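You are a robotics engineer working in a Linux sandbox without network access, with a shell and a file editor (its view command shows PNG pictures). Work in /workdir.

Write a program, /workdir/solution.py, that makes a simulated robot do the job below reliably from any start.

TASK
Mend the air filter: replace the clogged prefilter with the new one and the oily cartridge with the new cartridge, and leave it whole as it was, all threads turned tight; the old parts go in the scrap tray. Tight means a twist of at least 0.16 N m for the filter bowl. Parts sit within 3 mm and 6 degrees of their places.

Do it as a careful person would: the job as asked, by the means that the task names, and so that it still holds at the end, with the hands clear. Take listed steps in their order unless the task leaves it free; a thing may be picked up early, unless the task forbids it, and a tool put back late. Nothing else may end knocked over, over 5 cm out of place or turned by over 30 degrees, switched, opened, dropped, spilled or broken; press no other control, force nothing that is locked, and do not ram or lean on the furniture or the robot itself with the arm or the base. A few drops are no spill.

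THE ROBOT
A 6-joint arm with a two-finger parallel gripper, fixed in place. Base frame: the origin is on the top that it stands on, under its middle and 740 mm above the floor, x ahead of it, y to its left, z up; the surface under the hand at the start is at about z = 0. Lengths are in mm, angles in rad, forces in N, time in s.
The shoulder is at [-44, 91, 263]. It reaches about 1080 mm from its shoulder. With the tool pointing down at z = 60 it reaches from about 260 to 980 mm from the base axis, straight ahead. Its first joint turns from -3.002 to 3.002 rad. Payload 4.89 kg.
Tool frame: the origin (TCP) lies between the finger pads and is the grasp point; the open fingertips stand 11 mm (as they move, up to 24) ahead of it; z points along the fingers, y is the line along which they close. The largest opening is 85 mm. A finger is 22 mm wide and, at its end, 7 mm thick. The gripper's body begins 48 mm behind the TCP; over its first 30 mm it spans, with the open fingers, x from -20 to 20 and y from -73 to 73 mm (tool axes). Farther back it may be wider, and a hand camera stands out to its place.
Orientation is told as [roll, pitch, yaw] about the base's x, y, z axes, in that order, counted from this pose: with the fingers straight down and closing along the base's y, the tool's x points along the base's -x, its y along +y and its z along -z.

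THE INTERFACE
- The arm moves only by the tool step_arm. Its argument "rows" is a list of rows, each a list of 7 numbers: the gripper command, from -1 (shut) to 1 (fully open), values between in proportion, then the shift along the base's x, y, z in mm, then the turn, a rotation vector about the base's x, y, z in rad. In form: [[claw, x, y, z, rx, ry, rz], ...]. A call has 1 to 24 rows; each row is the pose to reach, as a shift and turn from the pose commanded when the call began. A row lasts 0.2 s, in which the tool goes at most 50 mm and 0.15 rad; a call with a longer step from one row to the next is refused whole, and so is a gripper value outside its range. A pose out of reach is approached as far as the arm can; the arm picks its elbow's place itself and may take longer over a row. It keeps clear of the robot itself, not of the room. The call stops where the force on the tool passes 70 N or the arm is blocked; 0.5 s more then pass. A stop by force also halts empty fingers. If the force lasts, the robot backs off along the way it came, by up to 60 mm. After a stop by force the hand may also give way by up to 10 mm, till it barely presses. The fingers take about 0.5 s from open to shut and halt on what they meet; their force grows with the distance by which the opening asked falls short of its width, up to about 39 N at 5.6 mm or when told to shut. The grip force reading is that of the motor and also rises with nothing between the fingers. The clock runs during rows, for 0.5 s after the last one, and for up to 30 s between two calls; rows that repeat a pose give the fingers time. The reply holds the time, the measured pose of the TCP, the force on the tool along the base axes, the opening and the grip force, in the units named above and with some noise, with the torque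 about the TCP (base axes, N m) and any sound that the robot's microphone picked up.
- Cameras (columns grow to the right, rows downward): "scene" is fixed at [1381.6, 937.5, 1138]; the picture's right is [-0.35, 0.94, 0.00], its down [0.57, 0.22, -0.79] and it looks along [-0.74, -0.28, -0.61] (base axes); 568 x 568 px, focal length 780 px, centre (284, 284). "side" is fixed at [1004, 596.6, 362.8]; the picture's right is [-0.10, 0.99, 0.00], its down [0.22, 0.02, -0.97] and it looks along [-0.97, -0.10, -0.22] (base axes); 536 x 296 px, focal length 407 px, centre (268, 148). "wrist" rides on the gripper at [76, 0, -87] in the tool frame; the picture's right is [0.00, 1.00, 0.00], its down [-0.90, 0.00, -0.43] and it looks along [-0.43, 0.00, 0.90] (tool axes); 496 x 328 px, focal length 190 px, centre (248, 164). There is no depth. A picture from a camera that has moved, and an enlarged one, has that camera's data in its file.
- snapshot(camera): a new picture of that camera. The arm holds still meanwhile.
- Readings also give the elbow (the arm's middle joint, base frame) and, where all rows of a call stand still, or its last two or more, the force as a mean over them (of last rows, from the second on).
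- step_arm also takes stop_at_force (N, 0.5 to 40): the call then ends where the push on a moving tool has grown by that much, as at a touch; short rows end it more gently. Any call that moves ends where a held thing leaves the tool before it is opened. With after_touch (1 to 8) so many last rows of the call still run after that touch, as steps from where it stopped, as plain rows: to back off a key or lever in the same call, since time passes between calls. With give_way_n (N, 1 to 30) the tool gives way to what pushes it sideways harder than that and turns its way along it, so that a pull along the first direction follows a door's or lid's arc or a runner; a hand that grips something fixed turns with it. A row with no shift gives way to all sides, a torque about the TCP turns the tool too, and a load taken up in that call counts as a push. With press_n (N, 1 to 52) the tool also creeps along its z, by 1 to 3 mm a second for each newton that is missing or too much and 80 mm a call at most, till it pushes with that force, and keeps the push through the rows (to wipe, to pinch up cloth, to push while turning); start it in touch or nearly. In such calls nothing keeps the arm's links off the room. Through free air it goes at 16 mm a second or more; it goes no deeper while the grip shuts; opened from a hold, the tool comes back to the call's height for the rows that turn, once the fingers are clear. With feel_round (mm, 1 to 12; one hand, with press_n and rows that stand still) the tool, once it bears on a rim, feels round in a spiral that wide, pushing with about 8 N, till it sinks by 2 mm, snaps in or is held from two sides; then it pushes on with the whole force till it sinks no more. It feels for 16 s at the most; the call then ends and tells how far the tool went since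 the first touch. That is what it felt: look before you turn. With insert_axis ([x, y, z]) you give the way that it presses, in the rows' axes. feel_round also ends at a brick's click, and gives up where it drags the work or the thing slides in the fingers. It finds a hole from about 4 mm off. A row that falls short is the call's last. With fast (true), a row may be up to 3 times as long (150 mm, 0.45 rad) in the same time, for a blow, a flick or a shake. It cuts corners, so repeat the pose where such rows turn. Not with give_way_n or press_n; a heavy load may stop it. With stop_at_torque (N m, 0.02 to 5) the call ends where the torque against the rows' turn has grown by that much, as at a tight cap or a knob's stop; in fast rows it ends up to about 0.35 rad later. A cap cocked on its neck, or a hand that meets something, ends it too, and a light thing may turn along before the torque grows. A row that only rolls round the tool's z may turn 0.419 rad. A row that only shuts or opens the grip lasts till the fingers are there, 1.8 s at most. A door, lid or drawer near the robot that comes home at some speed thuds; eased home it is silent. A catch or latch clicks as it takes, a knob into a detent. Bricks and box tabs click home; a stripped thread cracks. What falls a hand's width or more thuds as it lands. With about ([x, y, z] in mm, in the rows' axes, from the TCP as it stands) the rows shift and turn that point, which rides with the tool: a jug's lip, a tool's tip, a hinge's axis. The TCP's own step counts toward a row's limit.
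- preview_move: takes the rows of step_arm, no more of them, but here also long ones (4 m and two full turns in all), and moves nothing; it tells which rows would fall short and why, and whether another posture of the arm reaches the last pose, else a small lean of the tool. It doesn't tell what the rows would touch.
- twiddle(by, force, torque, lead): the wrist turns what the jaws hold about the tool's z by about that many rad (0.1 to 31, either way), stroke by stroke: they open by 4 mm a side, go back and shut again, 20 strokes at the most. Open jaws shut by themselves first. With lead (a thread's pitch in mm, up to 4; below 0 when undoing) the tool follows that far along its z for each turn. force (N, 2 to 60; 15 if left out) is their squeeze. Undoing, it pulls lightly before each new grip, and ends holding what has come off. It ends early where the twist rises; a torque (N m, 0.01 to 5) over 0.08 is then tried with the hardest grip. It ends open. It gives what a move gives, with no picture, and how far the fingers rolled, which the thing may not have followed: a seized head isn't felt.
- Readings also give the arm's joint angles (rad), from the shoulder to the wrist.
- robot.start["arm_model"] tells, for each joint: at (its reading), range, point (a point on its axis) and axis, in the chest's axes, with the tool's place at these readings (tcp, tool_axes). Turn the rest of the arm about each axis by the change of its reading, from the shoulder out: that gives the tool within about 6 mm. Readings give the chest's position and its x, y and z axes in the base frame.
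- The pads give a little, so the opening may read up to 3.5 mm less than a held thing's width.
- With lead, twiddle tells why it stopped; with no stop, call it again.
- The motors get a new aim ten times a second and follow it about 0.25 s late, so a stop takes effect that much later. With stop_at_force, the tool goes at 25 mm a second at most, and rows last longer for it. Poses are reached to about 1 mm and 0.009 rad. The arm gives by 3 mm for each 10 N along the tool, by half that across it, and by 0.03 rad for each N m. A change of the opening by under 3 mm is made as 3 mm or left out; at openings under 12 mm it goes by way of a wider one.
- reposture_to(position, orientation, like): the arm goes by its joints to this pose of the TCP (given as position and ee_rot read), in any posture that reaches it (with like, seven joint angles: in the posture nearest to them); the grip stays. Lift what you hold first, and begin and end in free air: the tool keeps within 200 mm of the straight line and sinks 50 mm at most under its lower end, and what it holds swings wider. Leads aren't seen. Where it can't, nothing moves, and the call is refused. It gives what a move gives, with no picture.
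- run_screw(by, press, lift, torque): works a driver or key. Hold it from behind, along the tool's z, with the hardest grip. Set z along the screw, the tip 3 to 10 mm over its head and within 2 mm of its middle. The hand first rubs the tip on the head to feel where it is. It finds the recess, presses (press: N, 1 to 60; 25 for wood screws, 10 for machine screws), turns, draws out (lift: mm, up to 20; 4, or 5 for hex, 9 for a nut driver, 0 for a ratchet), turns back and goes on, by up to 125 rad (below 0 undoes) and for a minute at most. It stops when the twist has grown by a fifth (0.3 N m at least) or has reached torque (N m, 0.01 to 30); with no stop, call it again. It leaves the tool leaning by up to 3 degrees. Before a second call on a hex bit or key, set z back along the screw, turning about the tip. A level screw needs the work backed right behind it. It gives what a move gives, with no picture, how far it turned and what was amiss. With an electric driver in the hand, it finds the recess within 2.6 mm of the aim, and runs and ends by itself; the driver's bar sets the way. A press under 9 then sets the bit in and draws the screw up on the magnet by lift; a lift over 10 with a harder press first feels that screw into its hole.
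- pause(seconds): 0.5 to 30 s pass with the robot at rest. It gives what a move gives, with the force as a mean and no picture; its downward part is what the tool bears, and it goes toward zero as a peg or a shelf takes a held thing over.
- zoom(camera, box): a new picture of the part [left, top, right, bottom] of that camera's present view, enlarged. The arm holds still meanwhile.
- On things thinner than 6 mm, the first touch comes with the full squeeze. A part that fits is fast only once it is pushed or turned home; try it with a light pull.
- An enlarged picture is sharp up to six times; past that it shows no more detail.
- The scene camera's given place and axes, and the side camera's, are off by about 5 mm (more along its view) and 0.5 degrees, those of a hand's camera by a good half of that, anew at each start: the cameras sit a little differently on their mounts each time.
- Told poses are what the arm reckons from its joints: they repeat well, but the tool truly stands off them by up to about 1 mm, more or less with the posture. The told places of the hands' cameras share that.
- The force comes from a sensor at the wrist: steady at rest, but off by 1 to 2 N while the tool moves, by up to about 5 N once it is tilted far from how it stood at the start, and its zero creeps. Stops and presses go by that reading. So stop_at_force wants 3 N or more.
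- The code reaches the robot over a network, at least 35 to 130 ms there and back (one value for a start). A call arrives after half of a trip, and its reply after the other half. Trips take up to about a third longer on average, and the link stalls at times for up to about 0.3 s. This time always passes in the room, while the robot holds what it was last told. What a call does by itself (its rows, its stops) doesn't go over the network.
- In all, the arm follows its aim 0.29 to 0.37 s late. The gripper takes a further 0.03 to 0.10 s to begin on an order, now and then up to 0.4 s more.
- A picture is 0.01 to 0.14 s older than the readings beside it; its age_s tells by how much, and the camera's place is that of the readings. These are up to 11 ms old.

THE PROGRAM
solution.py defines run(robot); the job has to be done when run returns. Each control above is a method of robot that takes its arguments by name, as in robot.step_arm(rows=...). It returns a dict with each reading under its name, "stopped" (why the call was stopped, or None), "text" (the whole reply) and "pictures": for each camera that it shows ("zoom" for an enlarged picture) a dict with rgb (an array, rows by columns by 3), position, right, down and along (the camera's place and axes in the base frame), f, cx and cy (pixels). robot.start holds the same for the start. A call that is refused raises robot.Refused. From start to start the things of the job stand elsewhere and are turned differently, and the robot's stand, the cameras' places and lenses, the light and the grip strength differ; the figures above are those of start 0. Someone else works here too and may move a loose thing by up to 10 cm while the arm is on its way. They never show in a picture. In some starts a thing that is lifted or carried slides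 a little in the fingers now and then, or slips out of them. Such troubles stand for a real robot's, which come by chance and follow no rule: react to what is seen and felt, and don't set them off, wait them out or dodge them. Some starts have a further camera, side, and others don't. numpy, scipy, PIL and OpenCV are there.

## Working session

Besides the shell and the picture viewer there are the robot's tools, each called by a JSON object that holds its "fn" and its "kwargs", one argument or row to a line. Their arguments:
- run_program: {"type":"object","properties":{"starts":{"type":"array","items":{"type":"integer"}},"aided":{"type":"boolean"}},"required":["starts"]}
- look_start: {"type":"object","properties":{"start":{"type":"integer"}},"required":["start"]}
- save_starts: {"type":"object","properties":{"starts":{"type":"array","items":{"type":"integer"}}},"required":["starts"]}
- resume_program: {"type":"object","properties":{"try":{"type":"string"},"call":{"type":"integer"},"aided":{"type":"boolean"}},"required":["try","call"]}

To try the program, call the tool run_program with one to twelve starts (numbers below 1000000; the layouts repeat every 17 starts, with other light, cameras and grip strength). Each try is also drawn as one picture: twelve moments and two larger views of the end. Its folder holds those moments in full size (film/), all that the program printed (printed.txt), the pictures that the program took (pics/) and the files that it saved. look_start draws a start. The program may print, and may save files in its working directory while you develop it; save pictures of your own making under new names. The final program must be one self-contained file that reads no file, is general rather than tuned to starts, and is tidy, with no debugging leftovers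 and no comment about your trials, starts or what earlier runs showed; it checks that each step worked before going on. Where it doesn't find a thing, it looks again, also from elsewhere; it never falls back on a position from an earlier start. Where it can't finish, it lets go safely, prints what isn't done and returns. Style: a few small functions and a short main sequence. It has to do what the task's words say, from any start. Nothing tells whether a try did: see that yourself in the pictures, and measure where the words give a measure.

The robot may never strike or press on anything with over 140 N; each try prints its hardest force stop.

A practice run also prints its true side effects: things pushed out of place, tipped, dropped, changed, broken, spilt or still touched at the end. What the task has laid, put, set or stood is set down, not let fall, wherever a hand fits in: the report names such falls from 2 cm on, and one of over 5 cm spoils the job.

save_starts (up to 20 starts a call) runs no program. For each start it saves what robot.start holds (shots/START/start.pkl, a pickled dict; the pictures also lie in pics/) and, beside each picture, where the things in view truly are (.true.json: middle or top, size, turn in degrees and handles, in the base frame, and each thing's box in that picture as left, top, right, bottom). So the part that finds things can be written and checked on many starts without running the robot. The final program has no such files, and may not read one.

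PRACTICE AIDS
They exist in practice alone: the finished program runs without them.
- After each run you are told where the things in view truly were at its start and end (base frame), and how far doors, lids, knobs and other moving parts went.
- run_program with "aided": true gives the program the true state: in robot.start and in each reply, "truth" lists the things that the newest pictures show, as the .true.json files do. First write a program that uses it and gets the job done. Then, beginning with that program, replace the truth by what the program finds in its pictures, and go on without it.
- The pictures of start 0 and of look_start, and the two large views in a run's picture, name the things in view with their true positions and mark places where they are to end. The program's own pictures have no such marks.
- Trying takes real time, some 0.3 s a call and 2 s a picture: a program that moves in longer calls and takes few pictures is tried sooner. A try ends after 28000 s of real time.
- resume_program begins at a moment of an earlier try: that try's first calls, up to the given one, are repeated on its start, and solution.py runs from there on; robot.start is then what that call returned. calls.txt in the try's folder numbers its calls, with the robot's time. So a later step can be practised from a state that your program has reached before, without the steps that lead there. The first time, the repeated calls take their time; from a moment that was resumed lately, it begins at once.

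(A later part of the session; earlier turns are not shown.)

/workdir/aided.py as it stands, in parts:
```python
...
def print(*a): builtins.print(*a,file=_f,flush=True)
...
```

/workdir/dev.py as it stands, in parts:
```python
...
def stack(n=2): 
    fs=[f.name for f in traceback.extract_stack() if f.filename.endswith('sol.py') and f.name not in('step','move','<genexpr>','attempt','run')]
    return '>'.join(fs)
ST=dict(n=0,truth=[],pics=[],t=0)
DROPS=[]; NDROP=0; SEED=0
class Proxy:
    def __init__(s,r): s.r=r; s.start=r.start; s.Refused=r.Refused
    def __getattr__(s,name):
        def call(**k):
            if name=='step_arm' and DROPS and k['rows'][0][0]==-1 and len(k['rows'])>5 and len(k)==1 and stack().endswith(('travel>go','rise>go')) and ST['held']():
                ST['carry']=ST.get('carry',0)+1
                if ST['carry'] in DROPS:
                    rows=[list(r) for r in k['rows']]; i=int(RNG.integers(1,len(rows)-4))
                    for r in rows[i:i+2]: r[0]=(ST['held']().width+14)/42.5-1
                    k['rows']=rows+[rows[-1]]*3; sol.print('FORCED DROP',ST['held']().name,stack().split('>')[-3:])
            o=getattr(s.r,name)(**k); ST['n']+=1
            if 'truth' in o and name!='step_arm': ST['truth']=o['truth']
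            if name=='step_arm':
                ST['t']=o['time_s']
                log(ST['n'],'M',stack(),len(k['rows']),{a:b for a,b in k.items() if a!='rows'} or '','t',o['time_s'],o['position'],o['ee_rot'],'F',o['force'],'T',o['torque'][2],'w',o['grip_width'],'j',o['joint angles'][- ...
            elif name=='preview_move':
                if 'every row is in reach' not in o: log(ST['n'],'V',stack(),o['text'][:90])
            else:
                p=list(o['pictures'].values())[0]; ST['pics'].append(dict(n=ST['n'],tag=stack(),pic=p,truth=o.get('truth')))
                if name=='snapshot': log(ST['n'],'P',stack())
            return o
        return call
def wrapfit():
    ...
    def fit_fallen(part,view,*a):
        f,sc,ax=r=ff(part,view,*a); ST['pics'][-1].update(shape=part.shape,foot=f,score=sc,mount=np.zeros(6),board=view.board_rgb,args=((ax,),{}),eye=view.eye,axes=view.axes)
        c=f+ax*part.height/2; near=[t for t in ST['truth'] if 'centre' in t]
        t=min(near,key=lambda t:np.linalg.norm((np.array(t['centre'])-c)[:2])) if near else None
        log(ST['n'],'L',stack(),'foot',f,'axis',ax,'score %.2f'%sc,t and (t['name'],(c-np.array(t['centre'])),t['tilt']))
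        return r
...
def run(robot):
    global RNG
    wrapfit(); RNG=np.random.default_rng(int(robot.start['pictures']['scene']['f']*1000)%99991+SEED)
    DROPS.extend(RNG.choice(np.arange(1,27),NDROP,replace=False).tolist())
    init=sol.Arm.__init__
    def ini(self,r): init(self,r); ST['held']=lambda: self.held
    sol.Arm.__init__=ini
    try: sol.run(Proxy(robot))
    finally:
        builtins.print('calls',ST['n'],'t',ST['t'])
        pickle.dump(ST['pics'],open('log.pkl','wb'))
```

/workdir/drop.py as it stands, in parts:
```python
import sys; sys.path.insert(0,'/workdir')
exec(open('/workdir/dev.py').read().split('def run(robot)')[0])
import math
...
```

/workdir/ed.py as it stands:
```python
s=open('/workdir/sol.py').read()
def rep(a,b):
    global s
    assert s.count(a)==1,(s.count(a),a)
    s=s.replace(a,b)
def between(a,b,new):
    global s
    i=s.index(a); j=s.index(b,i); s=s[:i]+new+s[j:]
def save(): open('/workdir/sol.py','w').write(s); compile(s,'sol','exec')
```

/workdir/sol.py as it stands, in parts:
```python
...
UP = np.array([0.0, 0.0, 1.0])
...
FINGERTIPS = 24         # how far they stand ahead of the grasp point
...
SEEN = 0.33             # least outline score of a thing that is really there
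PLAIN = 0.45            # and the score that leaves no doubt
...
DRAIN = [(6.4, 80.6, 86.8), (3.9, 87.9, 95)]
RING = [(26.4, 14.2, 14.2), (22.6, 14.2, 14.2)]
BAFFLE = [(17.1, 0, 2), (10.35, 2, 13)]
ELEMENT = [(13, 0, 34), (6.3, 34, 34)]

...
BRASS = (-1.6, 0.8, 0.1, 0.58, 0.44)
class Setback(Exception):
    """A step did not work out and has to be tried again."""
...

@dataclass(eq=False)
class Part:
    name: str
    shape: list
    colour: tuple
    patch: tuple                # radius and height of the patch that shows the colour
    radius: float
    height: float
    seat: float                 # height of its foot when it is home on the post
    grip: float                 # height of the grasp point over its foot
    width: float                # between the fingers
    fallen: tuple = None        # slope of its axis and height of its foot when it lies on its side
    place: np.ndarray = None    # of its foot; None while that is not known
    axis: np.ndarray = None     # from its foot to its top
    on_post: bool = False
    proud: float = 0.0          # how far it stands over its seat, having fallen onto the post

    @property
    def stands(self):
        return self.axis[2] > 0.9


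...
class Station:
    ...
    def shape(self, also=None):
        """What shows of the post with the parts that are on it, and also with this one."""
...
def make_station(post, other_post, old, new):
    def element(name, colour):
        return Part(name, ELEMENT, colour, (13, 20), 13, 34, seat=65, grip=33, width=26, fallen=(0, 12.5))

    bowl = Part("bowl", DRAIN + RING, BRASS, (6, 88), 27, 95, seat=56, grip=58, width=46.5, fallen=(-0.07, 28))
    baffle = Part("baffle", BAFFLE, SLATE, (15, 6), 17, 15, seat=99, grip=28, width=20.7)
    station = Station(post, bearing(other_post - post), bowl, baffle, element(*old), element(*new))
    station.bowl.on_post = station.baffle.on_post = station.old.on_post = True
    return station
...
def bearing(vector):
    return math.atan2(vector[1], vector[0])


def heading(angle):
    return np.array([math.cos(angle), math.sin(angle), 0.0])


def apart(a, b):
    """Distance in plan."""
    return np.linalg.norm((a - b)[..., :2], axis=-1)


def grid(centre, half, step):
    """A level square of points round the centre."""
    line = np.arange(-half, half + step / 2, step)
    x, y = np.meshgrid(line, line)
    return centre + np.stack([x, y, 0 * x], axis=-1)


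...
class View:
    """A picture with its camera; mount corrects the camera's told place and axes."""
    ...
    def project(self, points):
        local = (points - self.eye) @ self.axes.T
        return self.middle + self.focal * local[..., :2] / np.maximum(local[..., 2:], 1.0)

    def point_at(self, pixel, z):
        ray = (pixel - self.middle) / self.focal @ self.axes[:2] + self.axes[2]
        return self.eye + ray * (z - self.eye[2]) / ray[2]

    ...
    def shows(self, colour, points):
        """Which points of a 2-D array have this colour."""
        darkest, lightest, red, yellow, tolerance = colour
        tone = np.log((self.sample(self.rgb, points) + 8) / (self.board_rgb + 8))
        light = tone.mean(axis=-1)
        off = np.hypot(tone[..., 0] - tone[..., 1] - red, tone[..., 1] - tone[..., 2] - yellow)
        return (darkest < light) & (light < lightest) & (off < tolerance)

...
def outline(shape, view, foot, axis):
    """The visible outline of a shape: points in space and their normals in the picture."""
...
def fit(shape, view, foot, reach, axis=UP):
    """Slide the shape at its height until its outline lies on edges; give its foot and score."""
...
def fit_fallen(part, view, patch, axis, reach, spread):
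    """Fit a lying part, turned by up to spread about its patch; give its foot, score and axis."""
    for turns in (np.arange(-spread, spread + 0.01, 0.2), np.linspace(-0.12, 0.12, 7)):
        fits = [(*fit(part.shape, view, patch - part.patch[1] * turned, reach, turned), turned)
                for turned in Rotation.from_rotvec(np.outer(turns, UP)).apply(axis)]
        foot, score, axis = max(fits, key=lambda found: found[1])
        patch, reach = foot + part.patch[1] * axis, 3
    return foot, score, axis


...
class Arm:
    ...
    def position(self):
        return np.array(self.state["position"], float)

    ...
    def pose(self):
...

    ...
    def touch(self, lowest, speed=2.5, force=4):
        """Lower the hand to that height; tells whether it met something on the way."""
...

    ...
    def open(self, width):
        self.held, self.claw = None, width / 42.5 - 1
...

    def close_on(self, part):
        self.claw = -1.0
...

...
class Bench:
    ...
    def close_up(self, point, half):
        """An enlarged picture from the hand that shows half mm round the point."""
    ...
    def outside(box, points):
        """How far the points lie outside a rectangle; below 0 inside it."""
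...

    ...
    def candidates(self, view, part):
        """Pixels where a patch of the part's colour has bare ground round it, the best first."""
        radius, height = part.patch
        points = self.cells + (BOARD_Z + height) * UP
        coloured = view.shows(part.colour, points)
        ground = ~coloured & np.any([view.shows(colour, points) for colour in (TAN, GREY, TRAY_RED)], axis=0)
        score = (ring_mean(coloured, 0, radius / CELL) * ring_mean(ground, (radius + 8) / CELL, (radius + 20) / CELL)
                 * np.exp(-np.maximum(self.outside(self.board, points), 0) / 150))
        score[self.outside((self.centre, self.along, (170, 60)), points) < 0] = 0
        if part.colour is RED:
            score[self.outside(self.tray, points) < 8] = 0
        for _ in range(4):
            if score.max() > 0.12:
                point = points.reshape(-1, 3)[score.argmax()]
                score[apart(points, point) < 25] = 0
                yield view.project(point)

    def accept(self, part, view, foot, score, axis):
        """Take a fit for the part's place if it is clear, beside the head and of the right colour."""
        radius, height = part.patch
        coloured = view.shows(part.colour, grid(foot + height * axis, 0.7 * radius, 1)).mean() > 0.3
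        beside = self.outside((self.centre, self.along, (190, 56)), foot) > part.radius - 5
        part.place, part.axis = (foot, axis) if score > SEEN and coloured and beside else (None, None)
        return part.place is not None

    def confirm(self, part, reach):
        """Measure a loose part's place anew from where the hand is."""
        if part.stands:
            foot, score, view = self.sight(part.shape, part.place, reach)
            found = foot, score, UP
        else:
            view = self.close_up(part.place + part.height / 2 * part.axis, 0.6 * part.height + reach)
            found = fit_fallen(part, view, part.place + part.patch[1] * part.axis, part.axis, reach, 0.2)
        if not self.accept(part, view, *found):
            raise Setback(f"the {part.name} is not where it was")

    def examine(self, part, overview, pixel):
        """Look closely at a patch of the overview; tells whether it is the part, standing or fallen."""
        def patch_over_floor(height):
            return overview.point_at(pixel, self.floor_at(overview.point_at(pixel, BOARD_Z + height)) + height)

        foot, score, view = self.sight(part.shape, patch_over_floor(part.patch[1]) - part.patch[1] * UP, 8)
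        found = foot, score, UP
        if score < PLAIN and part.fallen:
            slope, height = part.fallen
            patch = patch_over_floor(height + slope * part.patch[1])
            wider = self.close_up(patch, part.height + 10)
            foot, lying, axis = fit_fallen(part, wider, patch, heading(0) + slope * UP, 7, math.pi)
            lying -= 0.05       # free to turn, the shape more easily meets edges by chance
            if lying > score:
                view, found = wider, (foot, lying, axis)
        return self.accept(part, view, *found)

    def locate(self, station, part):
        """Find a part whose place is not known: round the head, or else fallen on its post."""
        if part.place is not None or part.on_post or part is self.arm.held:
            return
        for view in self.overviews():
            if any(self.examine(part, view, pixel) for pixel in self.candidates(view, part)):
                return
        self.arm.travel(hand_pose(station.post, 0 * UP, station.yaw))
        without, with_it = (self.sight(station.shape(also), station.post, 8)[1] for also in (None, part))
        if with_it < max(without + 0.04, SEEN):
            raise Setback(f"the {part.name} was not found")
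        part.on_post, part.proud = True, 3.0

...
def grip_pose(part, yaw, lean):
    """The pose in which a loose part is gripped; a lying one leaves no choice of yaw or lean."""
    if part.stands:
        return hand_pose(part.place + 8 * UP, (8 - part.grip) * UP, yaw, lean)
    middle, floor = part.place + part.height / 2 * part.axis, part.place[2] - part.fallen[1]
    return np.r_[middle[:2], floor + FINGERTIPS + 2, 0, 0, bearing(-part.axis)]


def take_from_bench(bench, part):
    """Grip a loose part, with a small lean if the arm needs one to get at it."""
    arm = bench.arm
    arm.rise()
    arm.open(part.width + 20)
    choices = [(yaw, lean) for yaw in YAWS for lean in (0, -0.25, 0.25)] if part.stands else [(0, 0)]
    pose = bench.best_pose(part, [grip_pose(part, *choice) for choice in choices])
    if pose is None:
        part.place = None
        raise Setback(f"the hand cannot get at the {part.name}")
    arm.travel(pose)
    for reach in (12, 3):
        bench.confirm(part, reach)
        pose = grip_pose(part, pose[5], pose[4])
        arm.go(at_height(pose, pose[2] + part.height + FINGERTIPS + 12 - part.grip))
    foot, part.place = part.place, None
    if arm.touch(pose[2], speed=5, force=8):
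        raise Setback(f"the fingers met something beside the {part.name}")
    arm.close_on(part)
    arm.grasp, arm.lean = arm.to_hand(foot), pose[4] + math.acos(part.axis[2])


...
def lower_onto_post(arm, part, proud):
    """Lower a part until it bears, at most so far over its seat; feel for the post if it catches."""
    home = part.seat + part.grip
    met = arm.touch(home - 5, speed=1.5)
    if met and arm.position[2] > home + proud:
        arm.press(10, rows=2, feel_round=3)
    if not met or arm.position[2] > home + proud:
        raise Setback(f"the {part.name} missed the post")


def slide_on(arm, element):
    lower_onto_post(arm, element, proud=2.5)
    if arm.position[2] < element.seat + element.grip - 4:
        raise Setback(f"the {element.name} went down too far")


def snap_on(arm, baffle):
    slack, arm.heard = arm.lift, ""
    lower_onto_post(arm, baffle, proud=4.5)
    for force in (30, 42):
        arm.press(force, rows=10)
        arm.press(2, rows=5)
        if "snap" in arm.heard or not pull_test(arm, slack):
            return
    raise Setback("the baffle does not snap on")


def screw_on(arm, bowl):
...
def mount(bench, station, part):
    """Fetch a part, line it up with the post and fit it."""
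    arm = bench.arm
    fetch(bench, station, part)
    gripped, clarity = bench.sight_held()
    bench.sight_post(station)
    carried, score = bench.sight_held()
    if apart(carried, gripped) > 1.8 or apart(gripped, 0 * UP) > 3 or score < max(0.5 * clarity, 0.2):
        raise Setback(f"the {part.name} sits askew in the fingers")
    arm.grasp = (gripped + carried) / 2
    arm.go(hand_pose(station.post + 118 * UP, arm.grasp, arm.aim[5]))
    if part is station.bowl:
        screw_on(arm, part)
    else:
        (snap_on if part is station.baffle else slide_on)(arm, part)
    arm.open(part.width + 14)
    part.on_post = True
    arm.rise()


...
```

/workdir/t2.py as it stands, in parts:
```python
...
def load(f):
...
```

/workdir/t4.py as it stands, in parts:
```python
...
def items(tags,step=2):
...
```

```bash
cd /workdir && cat > /tmp/e3.py <<'EOF'
import sys; sys.path.insert(0,'/workdir')
from ed import *
between("def slide_on(arm, element):","def snap_on(","")
rep("""    if part is station.bowl:
        screw_on(arm, part)
    else:
        (snap_on if part is station.baffle else slide_on)(arm, part)
""","""    if part is station.bowl:
        screw_on(arm, part)
    elif part is station.baffle:
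        snap_on(arm, part)
    else:
        lower_onto_post(arm, part, proud=2.5)
""")
rep("met = arm.touch(home - 5, speed=1.5)","met = arm.touch(home - 7, speed=1.5)")
save()
EOF
python3 /tmp/e3.py; cat > lie.py <<'EOF'
import sys,glob,pickle; from sol import *
out=[]
for d in sorted(glob.glob('runs/019_*')+glob.glob('runs/020_*')+['runs/022_start35']):
    try: L=pickle.load(open(d+'/log.pkl','rb'))
    except Exception as e: print(d,e); continue
    seen=[]
    for r in L:
        if 'eye' in r and len(r['shape'])==4:
            ax=r['args'][0][0]; patch=r['foot']+88*ax
            key=np.r_[patch,r['eye']]
            if any(np.abs(key-k).max()<8 for k in seen): continue
            seen.append(key)
            tb=[t for t in (r.get('truth') or []) if t['name']=='filter bowl' and t['tilt']>30 and apart(np.array(t['centre']),patch)<60]
            out.append(dict(d=d,n=r['n'],pic=r['pic'],eye=r['eye'],axes=r['axes'],board=r['board'],patch=patch,score=r['score'],truth=tb[0] if tb else None))
pickle.dump(out,open('lie.pkl','wb'))
print(len(out)); 
for o in out:
    if o['truth']: print(o['d'],o['n'],round(o['score'],2),o['truth']['centre'],o['truth']['tilt'])
print([o['truth'] for o in out if o['truth']][0])
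EOF
python3 lie.py
```

```text
54
runs/020_start0 436 0.2 [494.0, 618.0, 25.0] 94
runs/020_start10 333 0.47 [186.0, -406.0, 29.0] 95
runs/020_start12 230 0.43 [75.0, 586.0, 31.0] 94
runs/020_start2 94 0.38 [345.0, -491.0, 31.0] 94
runs/020_start6 91 0.28 [409.0, -456.0, 44.0] 138
runs/020_start6 122 0.24 [409.0, -456.0, 44.0] 138
runs/020_start6 129 0.29 [409.0, -456.0, 44.0] 138
runs/020_start7 307 0.35 [550.0, -288.0, 31.0] 94
runs/020_start7 312 0.35 [550.0, -288.0, 31.0] 94
runs/020_start7 314 0.36 [550.0, -288.0, 31.0] 94
runs/022_start35 452 0.26 [75.0, 647.0, 27.0] 102
runs/022_start35 635 0.29 [75.0, 647.0, 27.0] 102
{'name': 'filter bowl', 'centre': [494.0, 618.0, 25.0], 'size': [54.0, 54.0, 95.0], 'yaw': -79.0, 'tilt': 94, 'foot_top_z': [-9.0, 59.0]}
```

```bash
cd /workdir && cat > lie2.py <<'EOF'
import sys,pickle,time; from sol import *
from PIL import Image
from multiprocessing import Pool
D=pickle.load(open('lie.pkl','rb'))
SH={'old':DRAIN+RING,
    'full':DRAIN+[(26.6,0,14.2),(23,14.2,60)],
    'ringc':DRAIN+[(26.6,0,14.2)]}
def one(a):
    o,name=a
    v=View(o['pic'],np.zeros(6),o['board']); v.eye,v.axes=o['eye'],o['axes']
    part=Part('bowl',SH[name],BRASS,(6,88),27,95,56,58,46.5)
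    best=None
    for slope,dz in ((-0.07,0),(-0.19,-4.5)):
        p=v.point_at(v.project(o['patch']),o['patch'][2]+dz)
        r=fit_fallen(part,v,p,heading(0)*math.sqrt(1-slope**2)+slope*UP,4,math.pi)
        if best is None or r[1]>best[1]: best=r
    return best
if __name__=='__main__':
  with Pool(8) as P:
    for name in SH:
        t=time.time(); R=P.map(one,[(o,name) for o in D]); ims=[]
        print(name,'%.0fs'%(time.time()-t),'false',np.round(sorted([r[1] for o,r in zip(D,R) if not o['truth']])[::-1][:6],2))
        for o,(f,sc,ax) in zip(D,R):
            if o['truth']:
                print('  ',o['d'][5:],o['n'],'%.2f'%sc,np.round(f+47.5*ax-o['truth']['centre'],1),round(ax[2],2))
                v=View(o['pic'],np.zeros(6),o['board']); v.eye,v.axes=o['eye'],o['axes']; im=o['pic']['rgb'].copy()
                for q in v.project(outline(SH[name],v,f,ax)[0]).round().astype(int):
                    if 0<=q[0]<im.shape[1] and 0<=q[1]<im.shape[0]: im[q[1],q[0]]=(0,255,0)
                ims.append(im[:328,:496])
        Image.fromarray(np.vstack([np.hstack(ims[i:i+4]) for i in range(0,12,4)])).save(f'/tmp/{name}.png')
EOF
nproc; python3 lie2.py
```

```text
2
old 40s false [0.5  0.44 0.37 0.37 0.36 0.36]
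   020_start0 436 0.20 [ 2.4  1.7 -0.3] -0.07
   020_start10 333 0.47 [-0.6 -3.2 -4.3] -0.07
   020_start12 230 0.43 [-2.8  3.3 -6.3] -0.07
   020_start2 94 0.44 [-1.1 -0.2  0. ] -0.19
   020_start6 91 0.28 [  6.7   4.8 -13.3] -0.07
   020_start6 122 0.28 [  3.  -19.4 -13. ] -0.19
   020_start6 129 0.29 [  7.3  -1.  -13.3] -0.07
   020_start7 307 0.35 [ 0.6 -2.6 -0.3] -0.07
   020_start7 312 0.36 [-0.6 -1.6 -0.3] -0.07
   020_start7 314 0.36 [-0.7 -0.2 -0.3] -0.07
   022_start35 452 0.41 [-0.4  0.1 -2. ] -0.19
   022_start35 635 0.29 [ 6.1  8.  -2.3] -0.07
full 62s false [0.34 0.33 0.32 0.3  0.3  0.29]
   020_start0 436 0.17 [-50.7  28.7  -0.3] -0.07
   020_start10 333 0.39 [-0.7 -5.  -4.3] -0.07
   020_start12 230 0.40 [-2.7  2.  -6.3] -0.07
   020_start2 94 0.33 [ 0.1  0.3 -0.3] -0.07
   020_start6 91 0.29 [  6.1   4.  -13.3] -0.07
   020_start6 122 0.30 [  6.4  10.4 -13. ] -0.19
   020_start6 129 0.31 [  7.   -3.1 -13.3] -0.07
   020_start7 307 0.39 [-1.5 -0.5 -0.3] -0.07
   020_start7 312 0.33 [-1.4 -1.   0. ] -0.19
   020_start7 314 0.31 [-0.7 -1.  -0.3] -0.07
   022_start35 452 0.34 [-0.8  1.  -2. ] -0.19
   022_start35 635 0.34 [-0.4 -0.1 -2. ] -0.19
ringc 40s false [0.37 0.36 0.36 0.33 0.33 0.31]
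   020_start0 436 0.21 [ 2.4  1.7 -0.3] -0.07
   020_start10 333 0.44 [-0.7 -5.6 -4.3] -0.07
   020_start12 230 0.47 [-2.7  1.9 -6.3] -0.07
   020_start2 94 0.38 [-1.3 -0.1 -0.3] -0.07
   020_start6 91 0.29 [  5.7   4.5 -13.3] -0.07
   020_start6 122 0.28 [  4.5   8.8 -13. ] -0.19
   020_start6 129 0.33 [  6.8  -4.5 -13. ] -0.19
   020_start7 307 0.43 [-1.5 -0.5 -0.3] -0.07
   020_start7 312 0.37 [-0.9 -1.4 -0.3] -0.07
   020_start7 314 0.37 [-0.7 -0.9 -0.3] -0.07
   022_start35 452 0.36 [-0.3  1.1 -2. ] -0.19
   022_start35 635 0.35 [-0.3 -0.2 -2. ] -0.19
```

View /tmp/full.png

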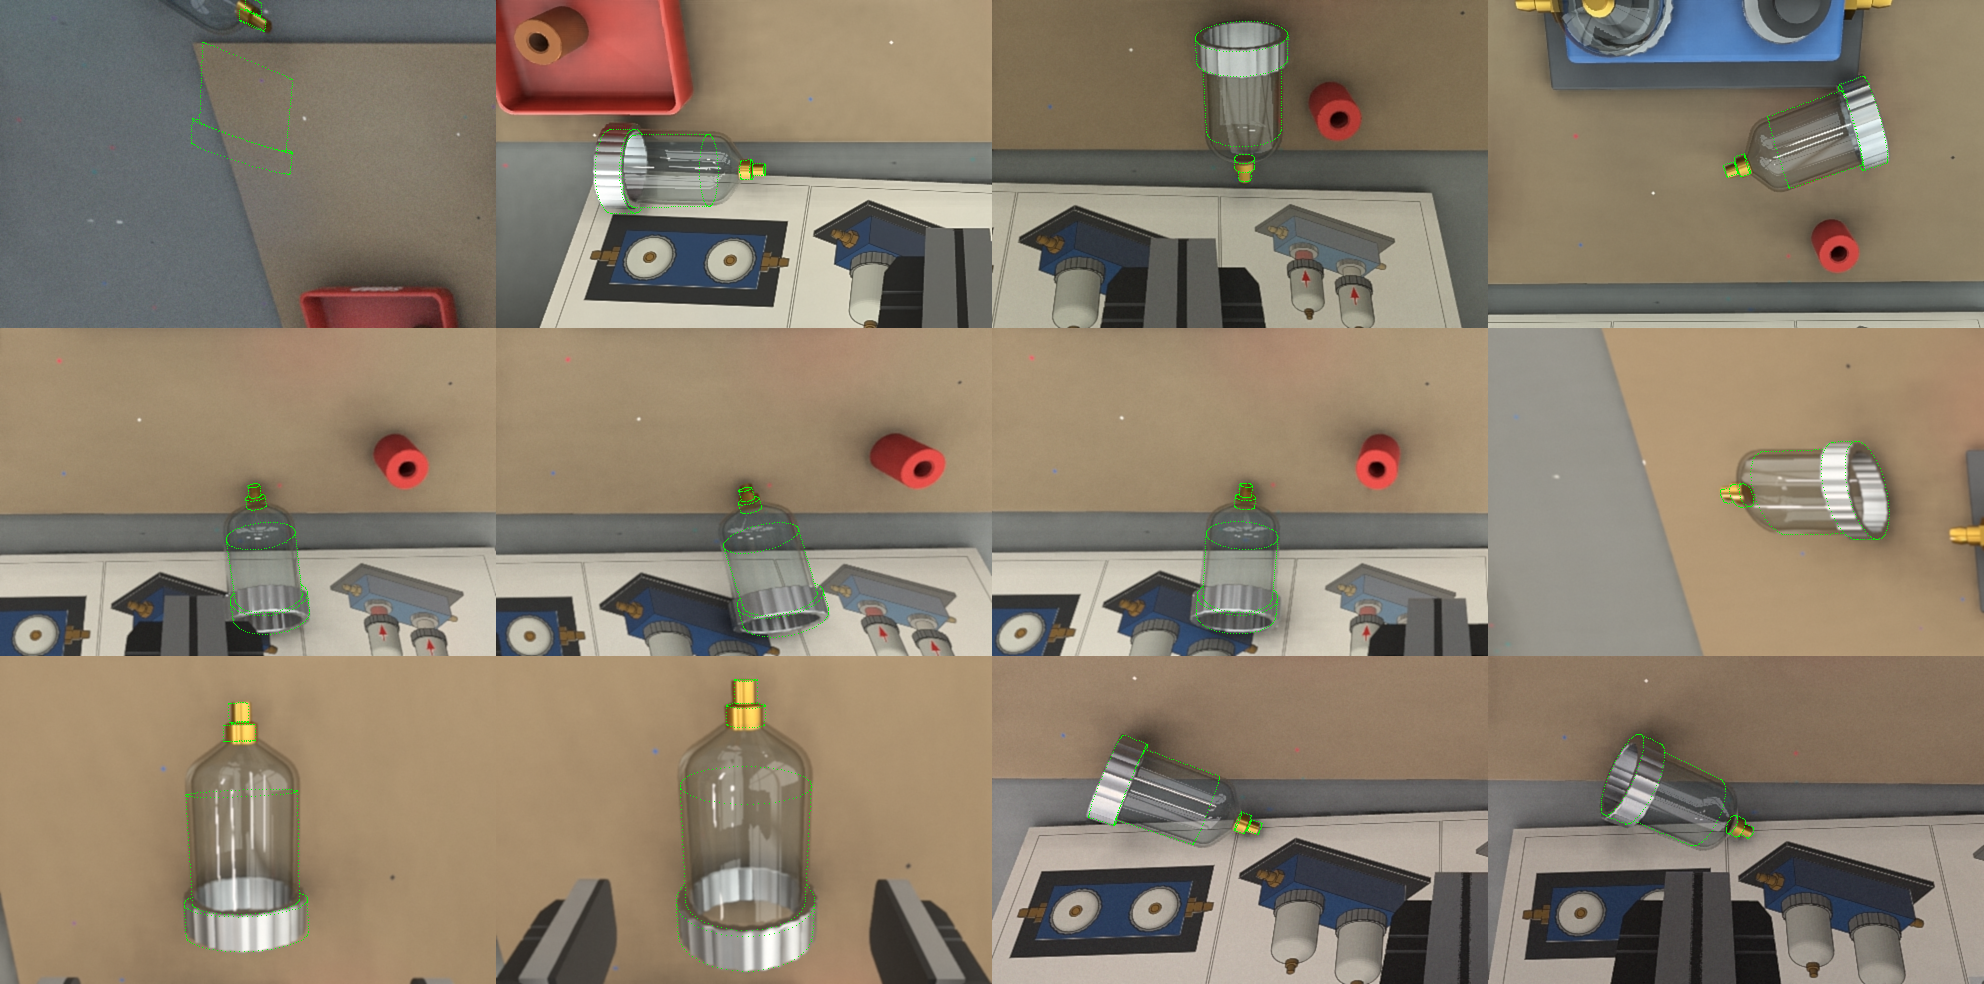

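```bash
cd /workdir && cat > lie3.py <<'EOF'
import sys,pickle,time,re; from sol import *
D=pickle.load(open('lie.pkl','rb'))
SH={'full':DRAIN+[(26.6,0,14.2),(23,14.2,60)],'ringc':DRAIN+[(26.6,0,14.2)]}
for o in D:
    v=View(o['pic'],np.zeros(6),o['board']); v.eye,v.axes=o['eye'],o['axes']; s=''
    for name in SH:
        part=Part('bowl',SH[name],BRASS,(6,88),27,95,56,58,46.5)
        f,sc,ax=fit_fallen(part,v,o['patch'],heading(0)-0.07*UP,5,math.pi)
        s+=' %s %.2f col %.2f'%(name,sc,v.shows(BRASS,grid(f+88*ax,4.2,1)).mean())
        if o['truth']: s+=str(np.round(f+47.5*ax-o['truth']['centre'],0))
    if o['truth'] or sc>0.27: print(o['d'][5:],o['n'],'T' if o['truth'] else '-',np.round(o['patch']),s)
EOF
python3 lie3.py
```

```text
020_start0 436 T [457. 612.  22.]  full 0.17 col 0.79[-51.  29.  -0.] ringc 0.21 col 0.90[ 3.  2. -0.]
020_start10 333 T [ 226. -412.   22.]  full 0.39 col 0.89[-1. -5. -4.] ringc 0.44 col 0.89[-1. -6. -4.]
020_start12 212 - [269. 571.  28.]  full 0.25 col 0.99 ringc 0.28 col 0.72
020_start12 214 - [135. 437.  28.]  full 0.22 col 0.99 ringc 0.27 col 0.70
020_start12 230 T [ 42. 616.  22.]  full 0.41 col 0.94[-3.  2. -6.] ringc 0.47 col 0.93[-3.  2. -6.]
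020_start2 94 T [ 360. -529.   28.]  full 0.33 col 0.85[ 0.  0. -0.] ringc 0.37 col 0.85[-1. -0. -0.]
020_start6 91 T [ 376. -458.   28.]  full 0.29 col 0.95[  6.   4. -13.] ringc 0.29 col 0.94[  6.   4. -13.]
020_start6 95 - [ 213. -594.   28.]  full 0.27 col 0.95 ringc 0.28 col 0.70
020_start6 114 - [ 217. -594.   28.]  full 0.27 col 1.00 ringc 0.31 col 0.64
020_start6 122 T [ 378. -462.   28.]  full 0.29 col 0.96[  4.   9. -13.] ringc 0.28 col 0.98[  4.   8. -13.]
020_start6 129 T [ 376. -452.   28.]  full 0.31 col 0.94[  7.  -3. -13.] ringc 0.30 col 0.94[  7.  -1. -13.]
020_start6 133 - [ 214. -627.   28.]  full 0.28 col 1.00 ringc 0.30 col 1.00
020_start6 143 - [ 217. -405.   28.]  full 0.25 col 0.75 ringc 0.34 col 0.64
020_start6 147 - [207.  20.  22.]  full 0.22 col 0.42 ringc 0.27 col 0.37
020_start7 307 T [ 591. -291.   28.]  full 0.39 col 0.83[-1. -1. -0.] ringc 0.43 col 0.80[-1. -0. -0.]
020_start7 312 T [ 590. -289.   28.]  full 0.32 col 0.94[-1. -1. -0.] ringc 0.36 col 0.94[-1. -1. -0.]
020_start7 314 T [ 590. -289.   28.]  full 0.32 col 0.86[-1. -1. -0.] ringc 0.37 col 0.86[-1. -1. -0.]
022_start35 450 - [130. 435.  28.]  full 0.27 col 0.31 ringc 0.28 col 0.43
022_start35 452 T [ 39. 637.  22.]  full 0.30 col 0.65[-11.  18.  -2.] ringc 0.31 col 0.67[-42.  34.  -2.]
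022_start35 461 - [113. 414.  28.]  full 0.28 col 1.00 ringc 0.30 col 0.99
022_start35 465 - [260. 719.  32.]  full 0.28 col 0.11 ringc 0.31 col 0.09
022_start35 635 T [ 44. 640.  22.]  full 0.28 col 0.22[ 8.  4. -2.] ringc 0.27 col 0.25[ 7.  5. -2.]
```

```bash
cd /workdir && cat > /tmp/e4.py <<'EOF'
import sys; sys.path.insert(0,'/workdir')
from ed import *
rep("""RING = [(26.4, 14.2, 14.2), (22.6, 14.2, 14.2)]
""","""RING = [(26.4, 14.2, 14.2), (22.6, 14.2, 14.2)]
CUP = [(26.6, 0, 14.2), (23, 14.2, 60)]
""")
rep('''@dataclass(eq=False)
class Part:''','''@dataclass
class Fallen:
    """How a part looks when it lies on its side."""
    shape: list
    rests: list                 # ways to lie: slope of its axis and height of its patch
    seen: float                 # least outline score


@dataclass(eq=False)
class Part:''')
rep("""    fallen: tuple = None        # slope of its axis and height of its foot when it lies on its side
""","""    fallen: Fallen = None
""")
rep("""        return Part(name, ELEMENT, colour, (13, 20), 13, 34, seat=65, grip=33, width=26, fallen=(0, 12.5))

    bowl = Part("bowl", DRAIN + RING, BRASS, (6, 88), 27, 95, seat=56, grip=58, width=46.5, fallen=(-0.07, 28))
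""","""        return Part(name, ELEMENT, colour, (13, 20), 13, 34, seat=65, grip=33, width=26,
                    fallen=Fallen(ELEMENT, [(0, 12.5)], 0.42))

    bowl = Part("bowl", DRAIN + RING, BRASS, (6, 88), 27, 95, seat=56, grip=58, width=46.5,
                fallen=Fallen(DRAIN + CUP, [(-0.07, 22), (-0.19, 17)], 0.27))
""")
rep("""        fits = [(*fit(part.shape, view, patch - part.patch[1] * turned, reach, turned), turned)""",
"""        fits = [(*fit(part.fallen.shape, view, patch - part.patch[1] * turned, reach, turned), turned)""")
rep("""        for _ in range(4):
            if score.max() > 0.12:""","""        for _ in range(6):
            if score.max() > 0.1:""")
between("    def accept(self, part","    def confirm(",'''    def accept(self, part, view, foot, score, axis):
        """Take a fit for the part's place if it is clear, beside the head and of the right colour."""
        radius, height = part.patch
        head, patch = (self.centre, self.along, (200, 56)), foot + height * axis
        clear = score > (SEEN if axis[2] > 0.9 else part.fallen.seen)
        beside = self.outside(head, foot) > part.radius - 10 and self.outside(head, patch) > 5
        coloured = view.shows(part.colour, grid(patch, 0.7 * radius, 1)).mean() > 0.3
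        part.place, part.axis = (foot, axis) if clear and beside and coloured else (None, None)
        return part.place is not None

''')
between("        if score < PLAIN and part.fallen:","    def locate(",'''        if score < PLAIN and part.fallen:
            wider = self.close_up(patch_over_floor(part.fallen.rests[0][1]), part.height + 10)
            for slope, height in part.fallen.rests:
                axis = math.sqrt(1 - slope ** 2) * heading(0) + slope * UP
                lying = fit_fallen(part, wider, patch_over_floor(height), axis, 7, math.pi)
                if lying[1] > max(found[1], part.fallen.seen):
                    view, found = wider, lying
        return self.accept(part, view, *found)

''')
rep("""    middle, floor = part.place + part.height / 2 * part.axis, part.place[2] - part.fallen[1]
    return np.r_[middle[:2], floor + FINGERTIPS + 2, 0, 0, bearing(-part.axis)]
""","""    underside = part.place + part.height / 2 * part.axis - part.width / 2 * UP
    return np.r_[underside + (FINGERTIPS + 2) * UP, 0, 0, bearing(-part.axis)]
""")
rep("""    if arm.touch(pose[2], speed=5, force=8):
        raise Setback(f"the fingers met something beside the {part.name}")
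    arm.close_on(part)
    arm.grasp,""","""    if arm.touch(pose[2], speed=5, force=8) and (part.stands or arm.position[2] > pose[2] + 0.4 * part.width):
        raise Setback(f"the fingers met something beside the {part.name}")
    arm.close_on(part)
    arm.grasp,""")
save()
EOF
python3 /tmp/e4.py
python3 - <<'EOF'
import glob,re,collections
S=collections.defaultdict(list)
for f in glob.glob('/workdir/runs/0[12][0289]_*/out.txt'):
    for l in open(f):
        m=re.match(r"\d+ S \S*(?:examine|locate) foot.*score (\S+) \('(.*?)', array\(\[(.*?),(.*?)\]\), (\d+)",l)
        if m and abs(float(m[3]))<5 and abs(float(m[4]))<5 and int(m[5])<5 and 'examine' in l: S[m[2]].append(float(m[1]))
for k,v in S.items(): print(k,len(v),sorted(v)[:8])
EOF
python3 - <<'EOF'
s=open('/workdir/dev.py').read()
s=s.replace("stack().endswith(('travel>go','rise>go'))","stack().endswith(WHERE) and ST['held']() and ST['held']().name in WHAT")
s=s.replace("DROPS=[]; NDROP=0; SEED=0","DROPS=[]; NDROP=0; SEED=0; WHERE=('rise>go',); WHAT=('bowl',); AMONG=4; ROWS=(5,7)")
s=s.replace("i=int(RNG.integers(1,len(rows)-4))","i=min(int(RNG.integers(*ROWS)),len(rows)-4)")
s=s.replace("np.arange(1,27)","np.arange(1,AMONG+1)")
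s=s.replace("update(shape=part.shape,foot=f","update(shape=part.fallen.shape,foot=f")
open('/workdir/dev.py','w').write(s)
EOF
grep -n "rise>go" runs/022_start32/out.txt | grep -E "w (46\.[2-6]|2[05]\.[789])" | cut -c1-150 | head -20
```

```text
new prefilter 20 [0.61, 0.66, 0.66, 0.67, 0.67, 0.68, 0.68, 0.68]
new cartridge 32 [0.32, 0.47, 0.49, 0.56, 0.56, 0.57, 0.58, 0.58]
filter bowl 1 [0.67]
baffle 2 [0.46, 0.57]
97:107 M put_aside>park>pose_over>travel>rise>go 6  t 176.3 [173.5, 473.8, 192.7] [0.002, 0.004, 0.787] F [0.5, -0.8, -0.3] T 0.0 w 20.8 j 0.271   
149:162 M mount>sight_post>travel>rise>go 11  t 260.7 [111.7, 358.1, 193.0] [0.0, 0.0, 1.173] F [0.7, -0.6, -0.1] T -0.01 w 20.8 j -0.124   
301:318 M put_aside>park>pose_over>travel>rise>go 8  t 549.9 [232.7, 533.2, 222.5] [-0.002, -0.002, -2.425] F [0.2, -0.7, -0.5] T -0.01 w 46.4 j -2.84
321:339 M put_aside>park>pose_over>travel>rise>go 6  t 586.1 [232.9, 533.0, 193.2] [0.002, -0.005, -2.353] F [0.1, 0.0, -0.4] T -0.01 w 20.8 j -2.915 
378:399 M mount>sight_post>travel>rise>go 11  t 688.3 [329.5, 616.3, 192.7] [0.0, -0.002, 1.377] F [0.7, -0.5, -0.3] T -0.01 w 20.8 j -0.421   
```

```bash
cd /workdir && python3 - <<'EOF'
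s=open('/workdir/dev.py').read()
s=s.replace("""    try: sol.run(Proxy(robot))
""","""    if HALF:
        lr=sol.look_round
        def look_round(b):
            if b.stations[0].new.on_post and b.stations[0].bowl.on_post: raise Done()
            lr(b)
        sol.look_round=look_round
    try: sol.run(Proxy(robot))
    except Done: builtins.print('HALF DONE')
""").replace("class Proxy:","HALF=0\nclass Done(Exception): pass\nclass Proxy:")
s=s.replace("DROPS.extend(RNG.choice(np.arange(1,AMONG+1),NDROP,replace=False).tolist())","""global WHAT
    if NDROP: WHAT,k=PLAN[RNG.integers(len(PLAN))]; WHAT=(WHAT,); DROPS.append(k)""")
s=s.replace("HALF=0\n","HALF=0\nPLAN=[('bowl',2)]*4+[('new prefilter',1)]*3+[('bowl',1),('clogged prefilter',1),('baffle',1),('baffle',2)]\n",1)
open('/workdir/dev.py','w').write(s)
EOF
sed 's/NDROP=0/NDROP=1/; s/HALF=0/HALF=1/' dev.py > solution.py; python3 -c "import ast;ast.parse(open('/workdir/solution.py').read())"
```

```text
(no output)
```

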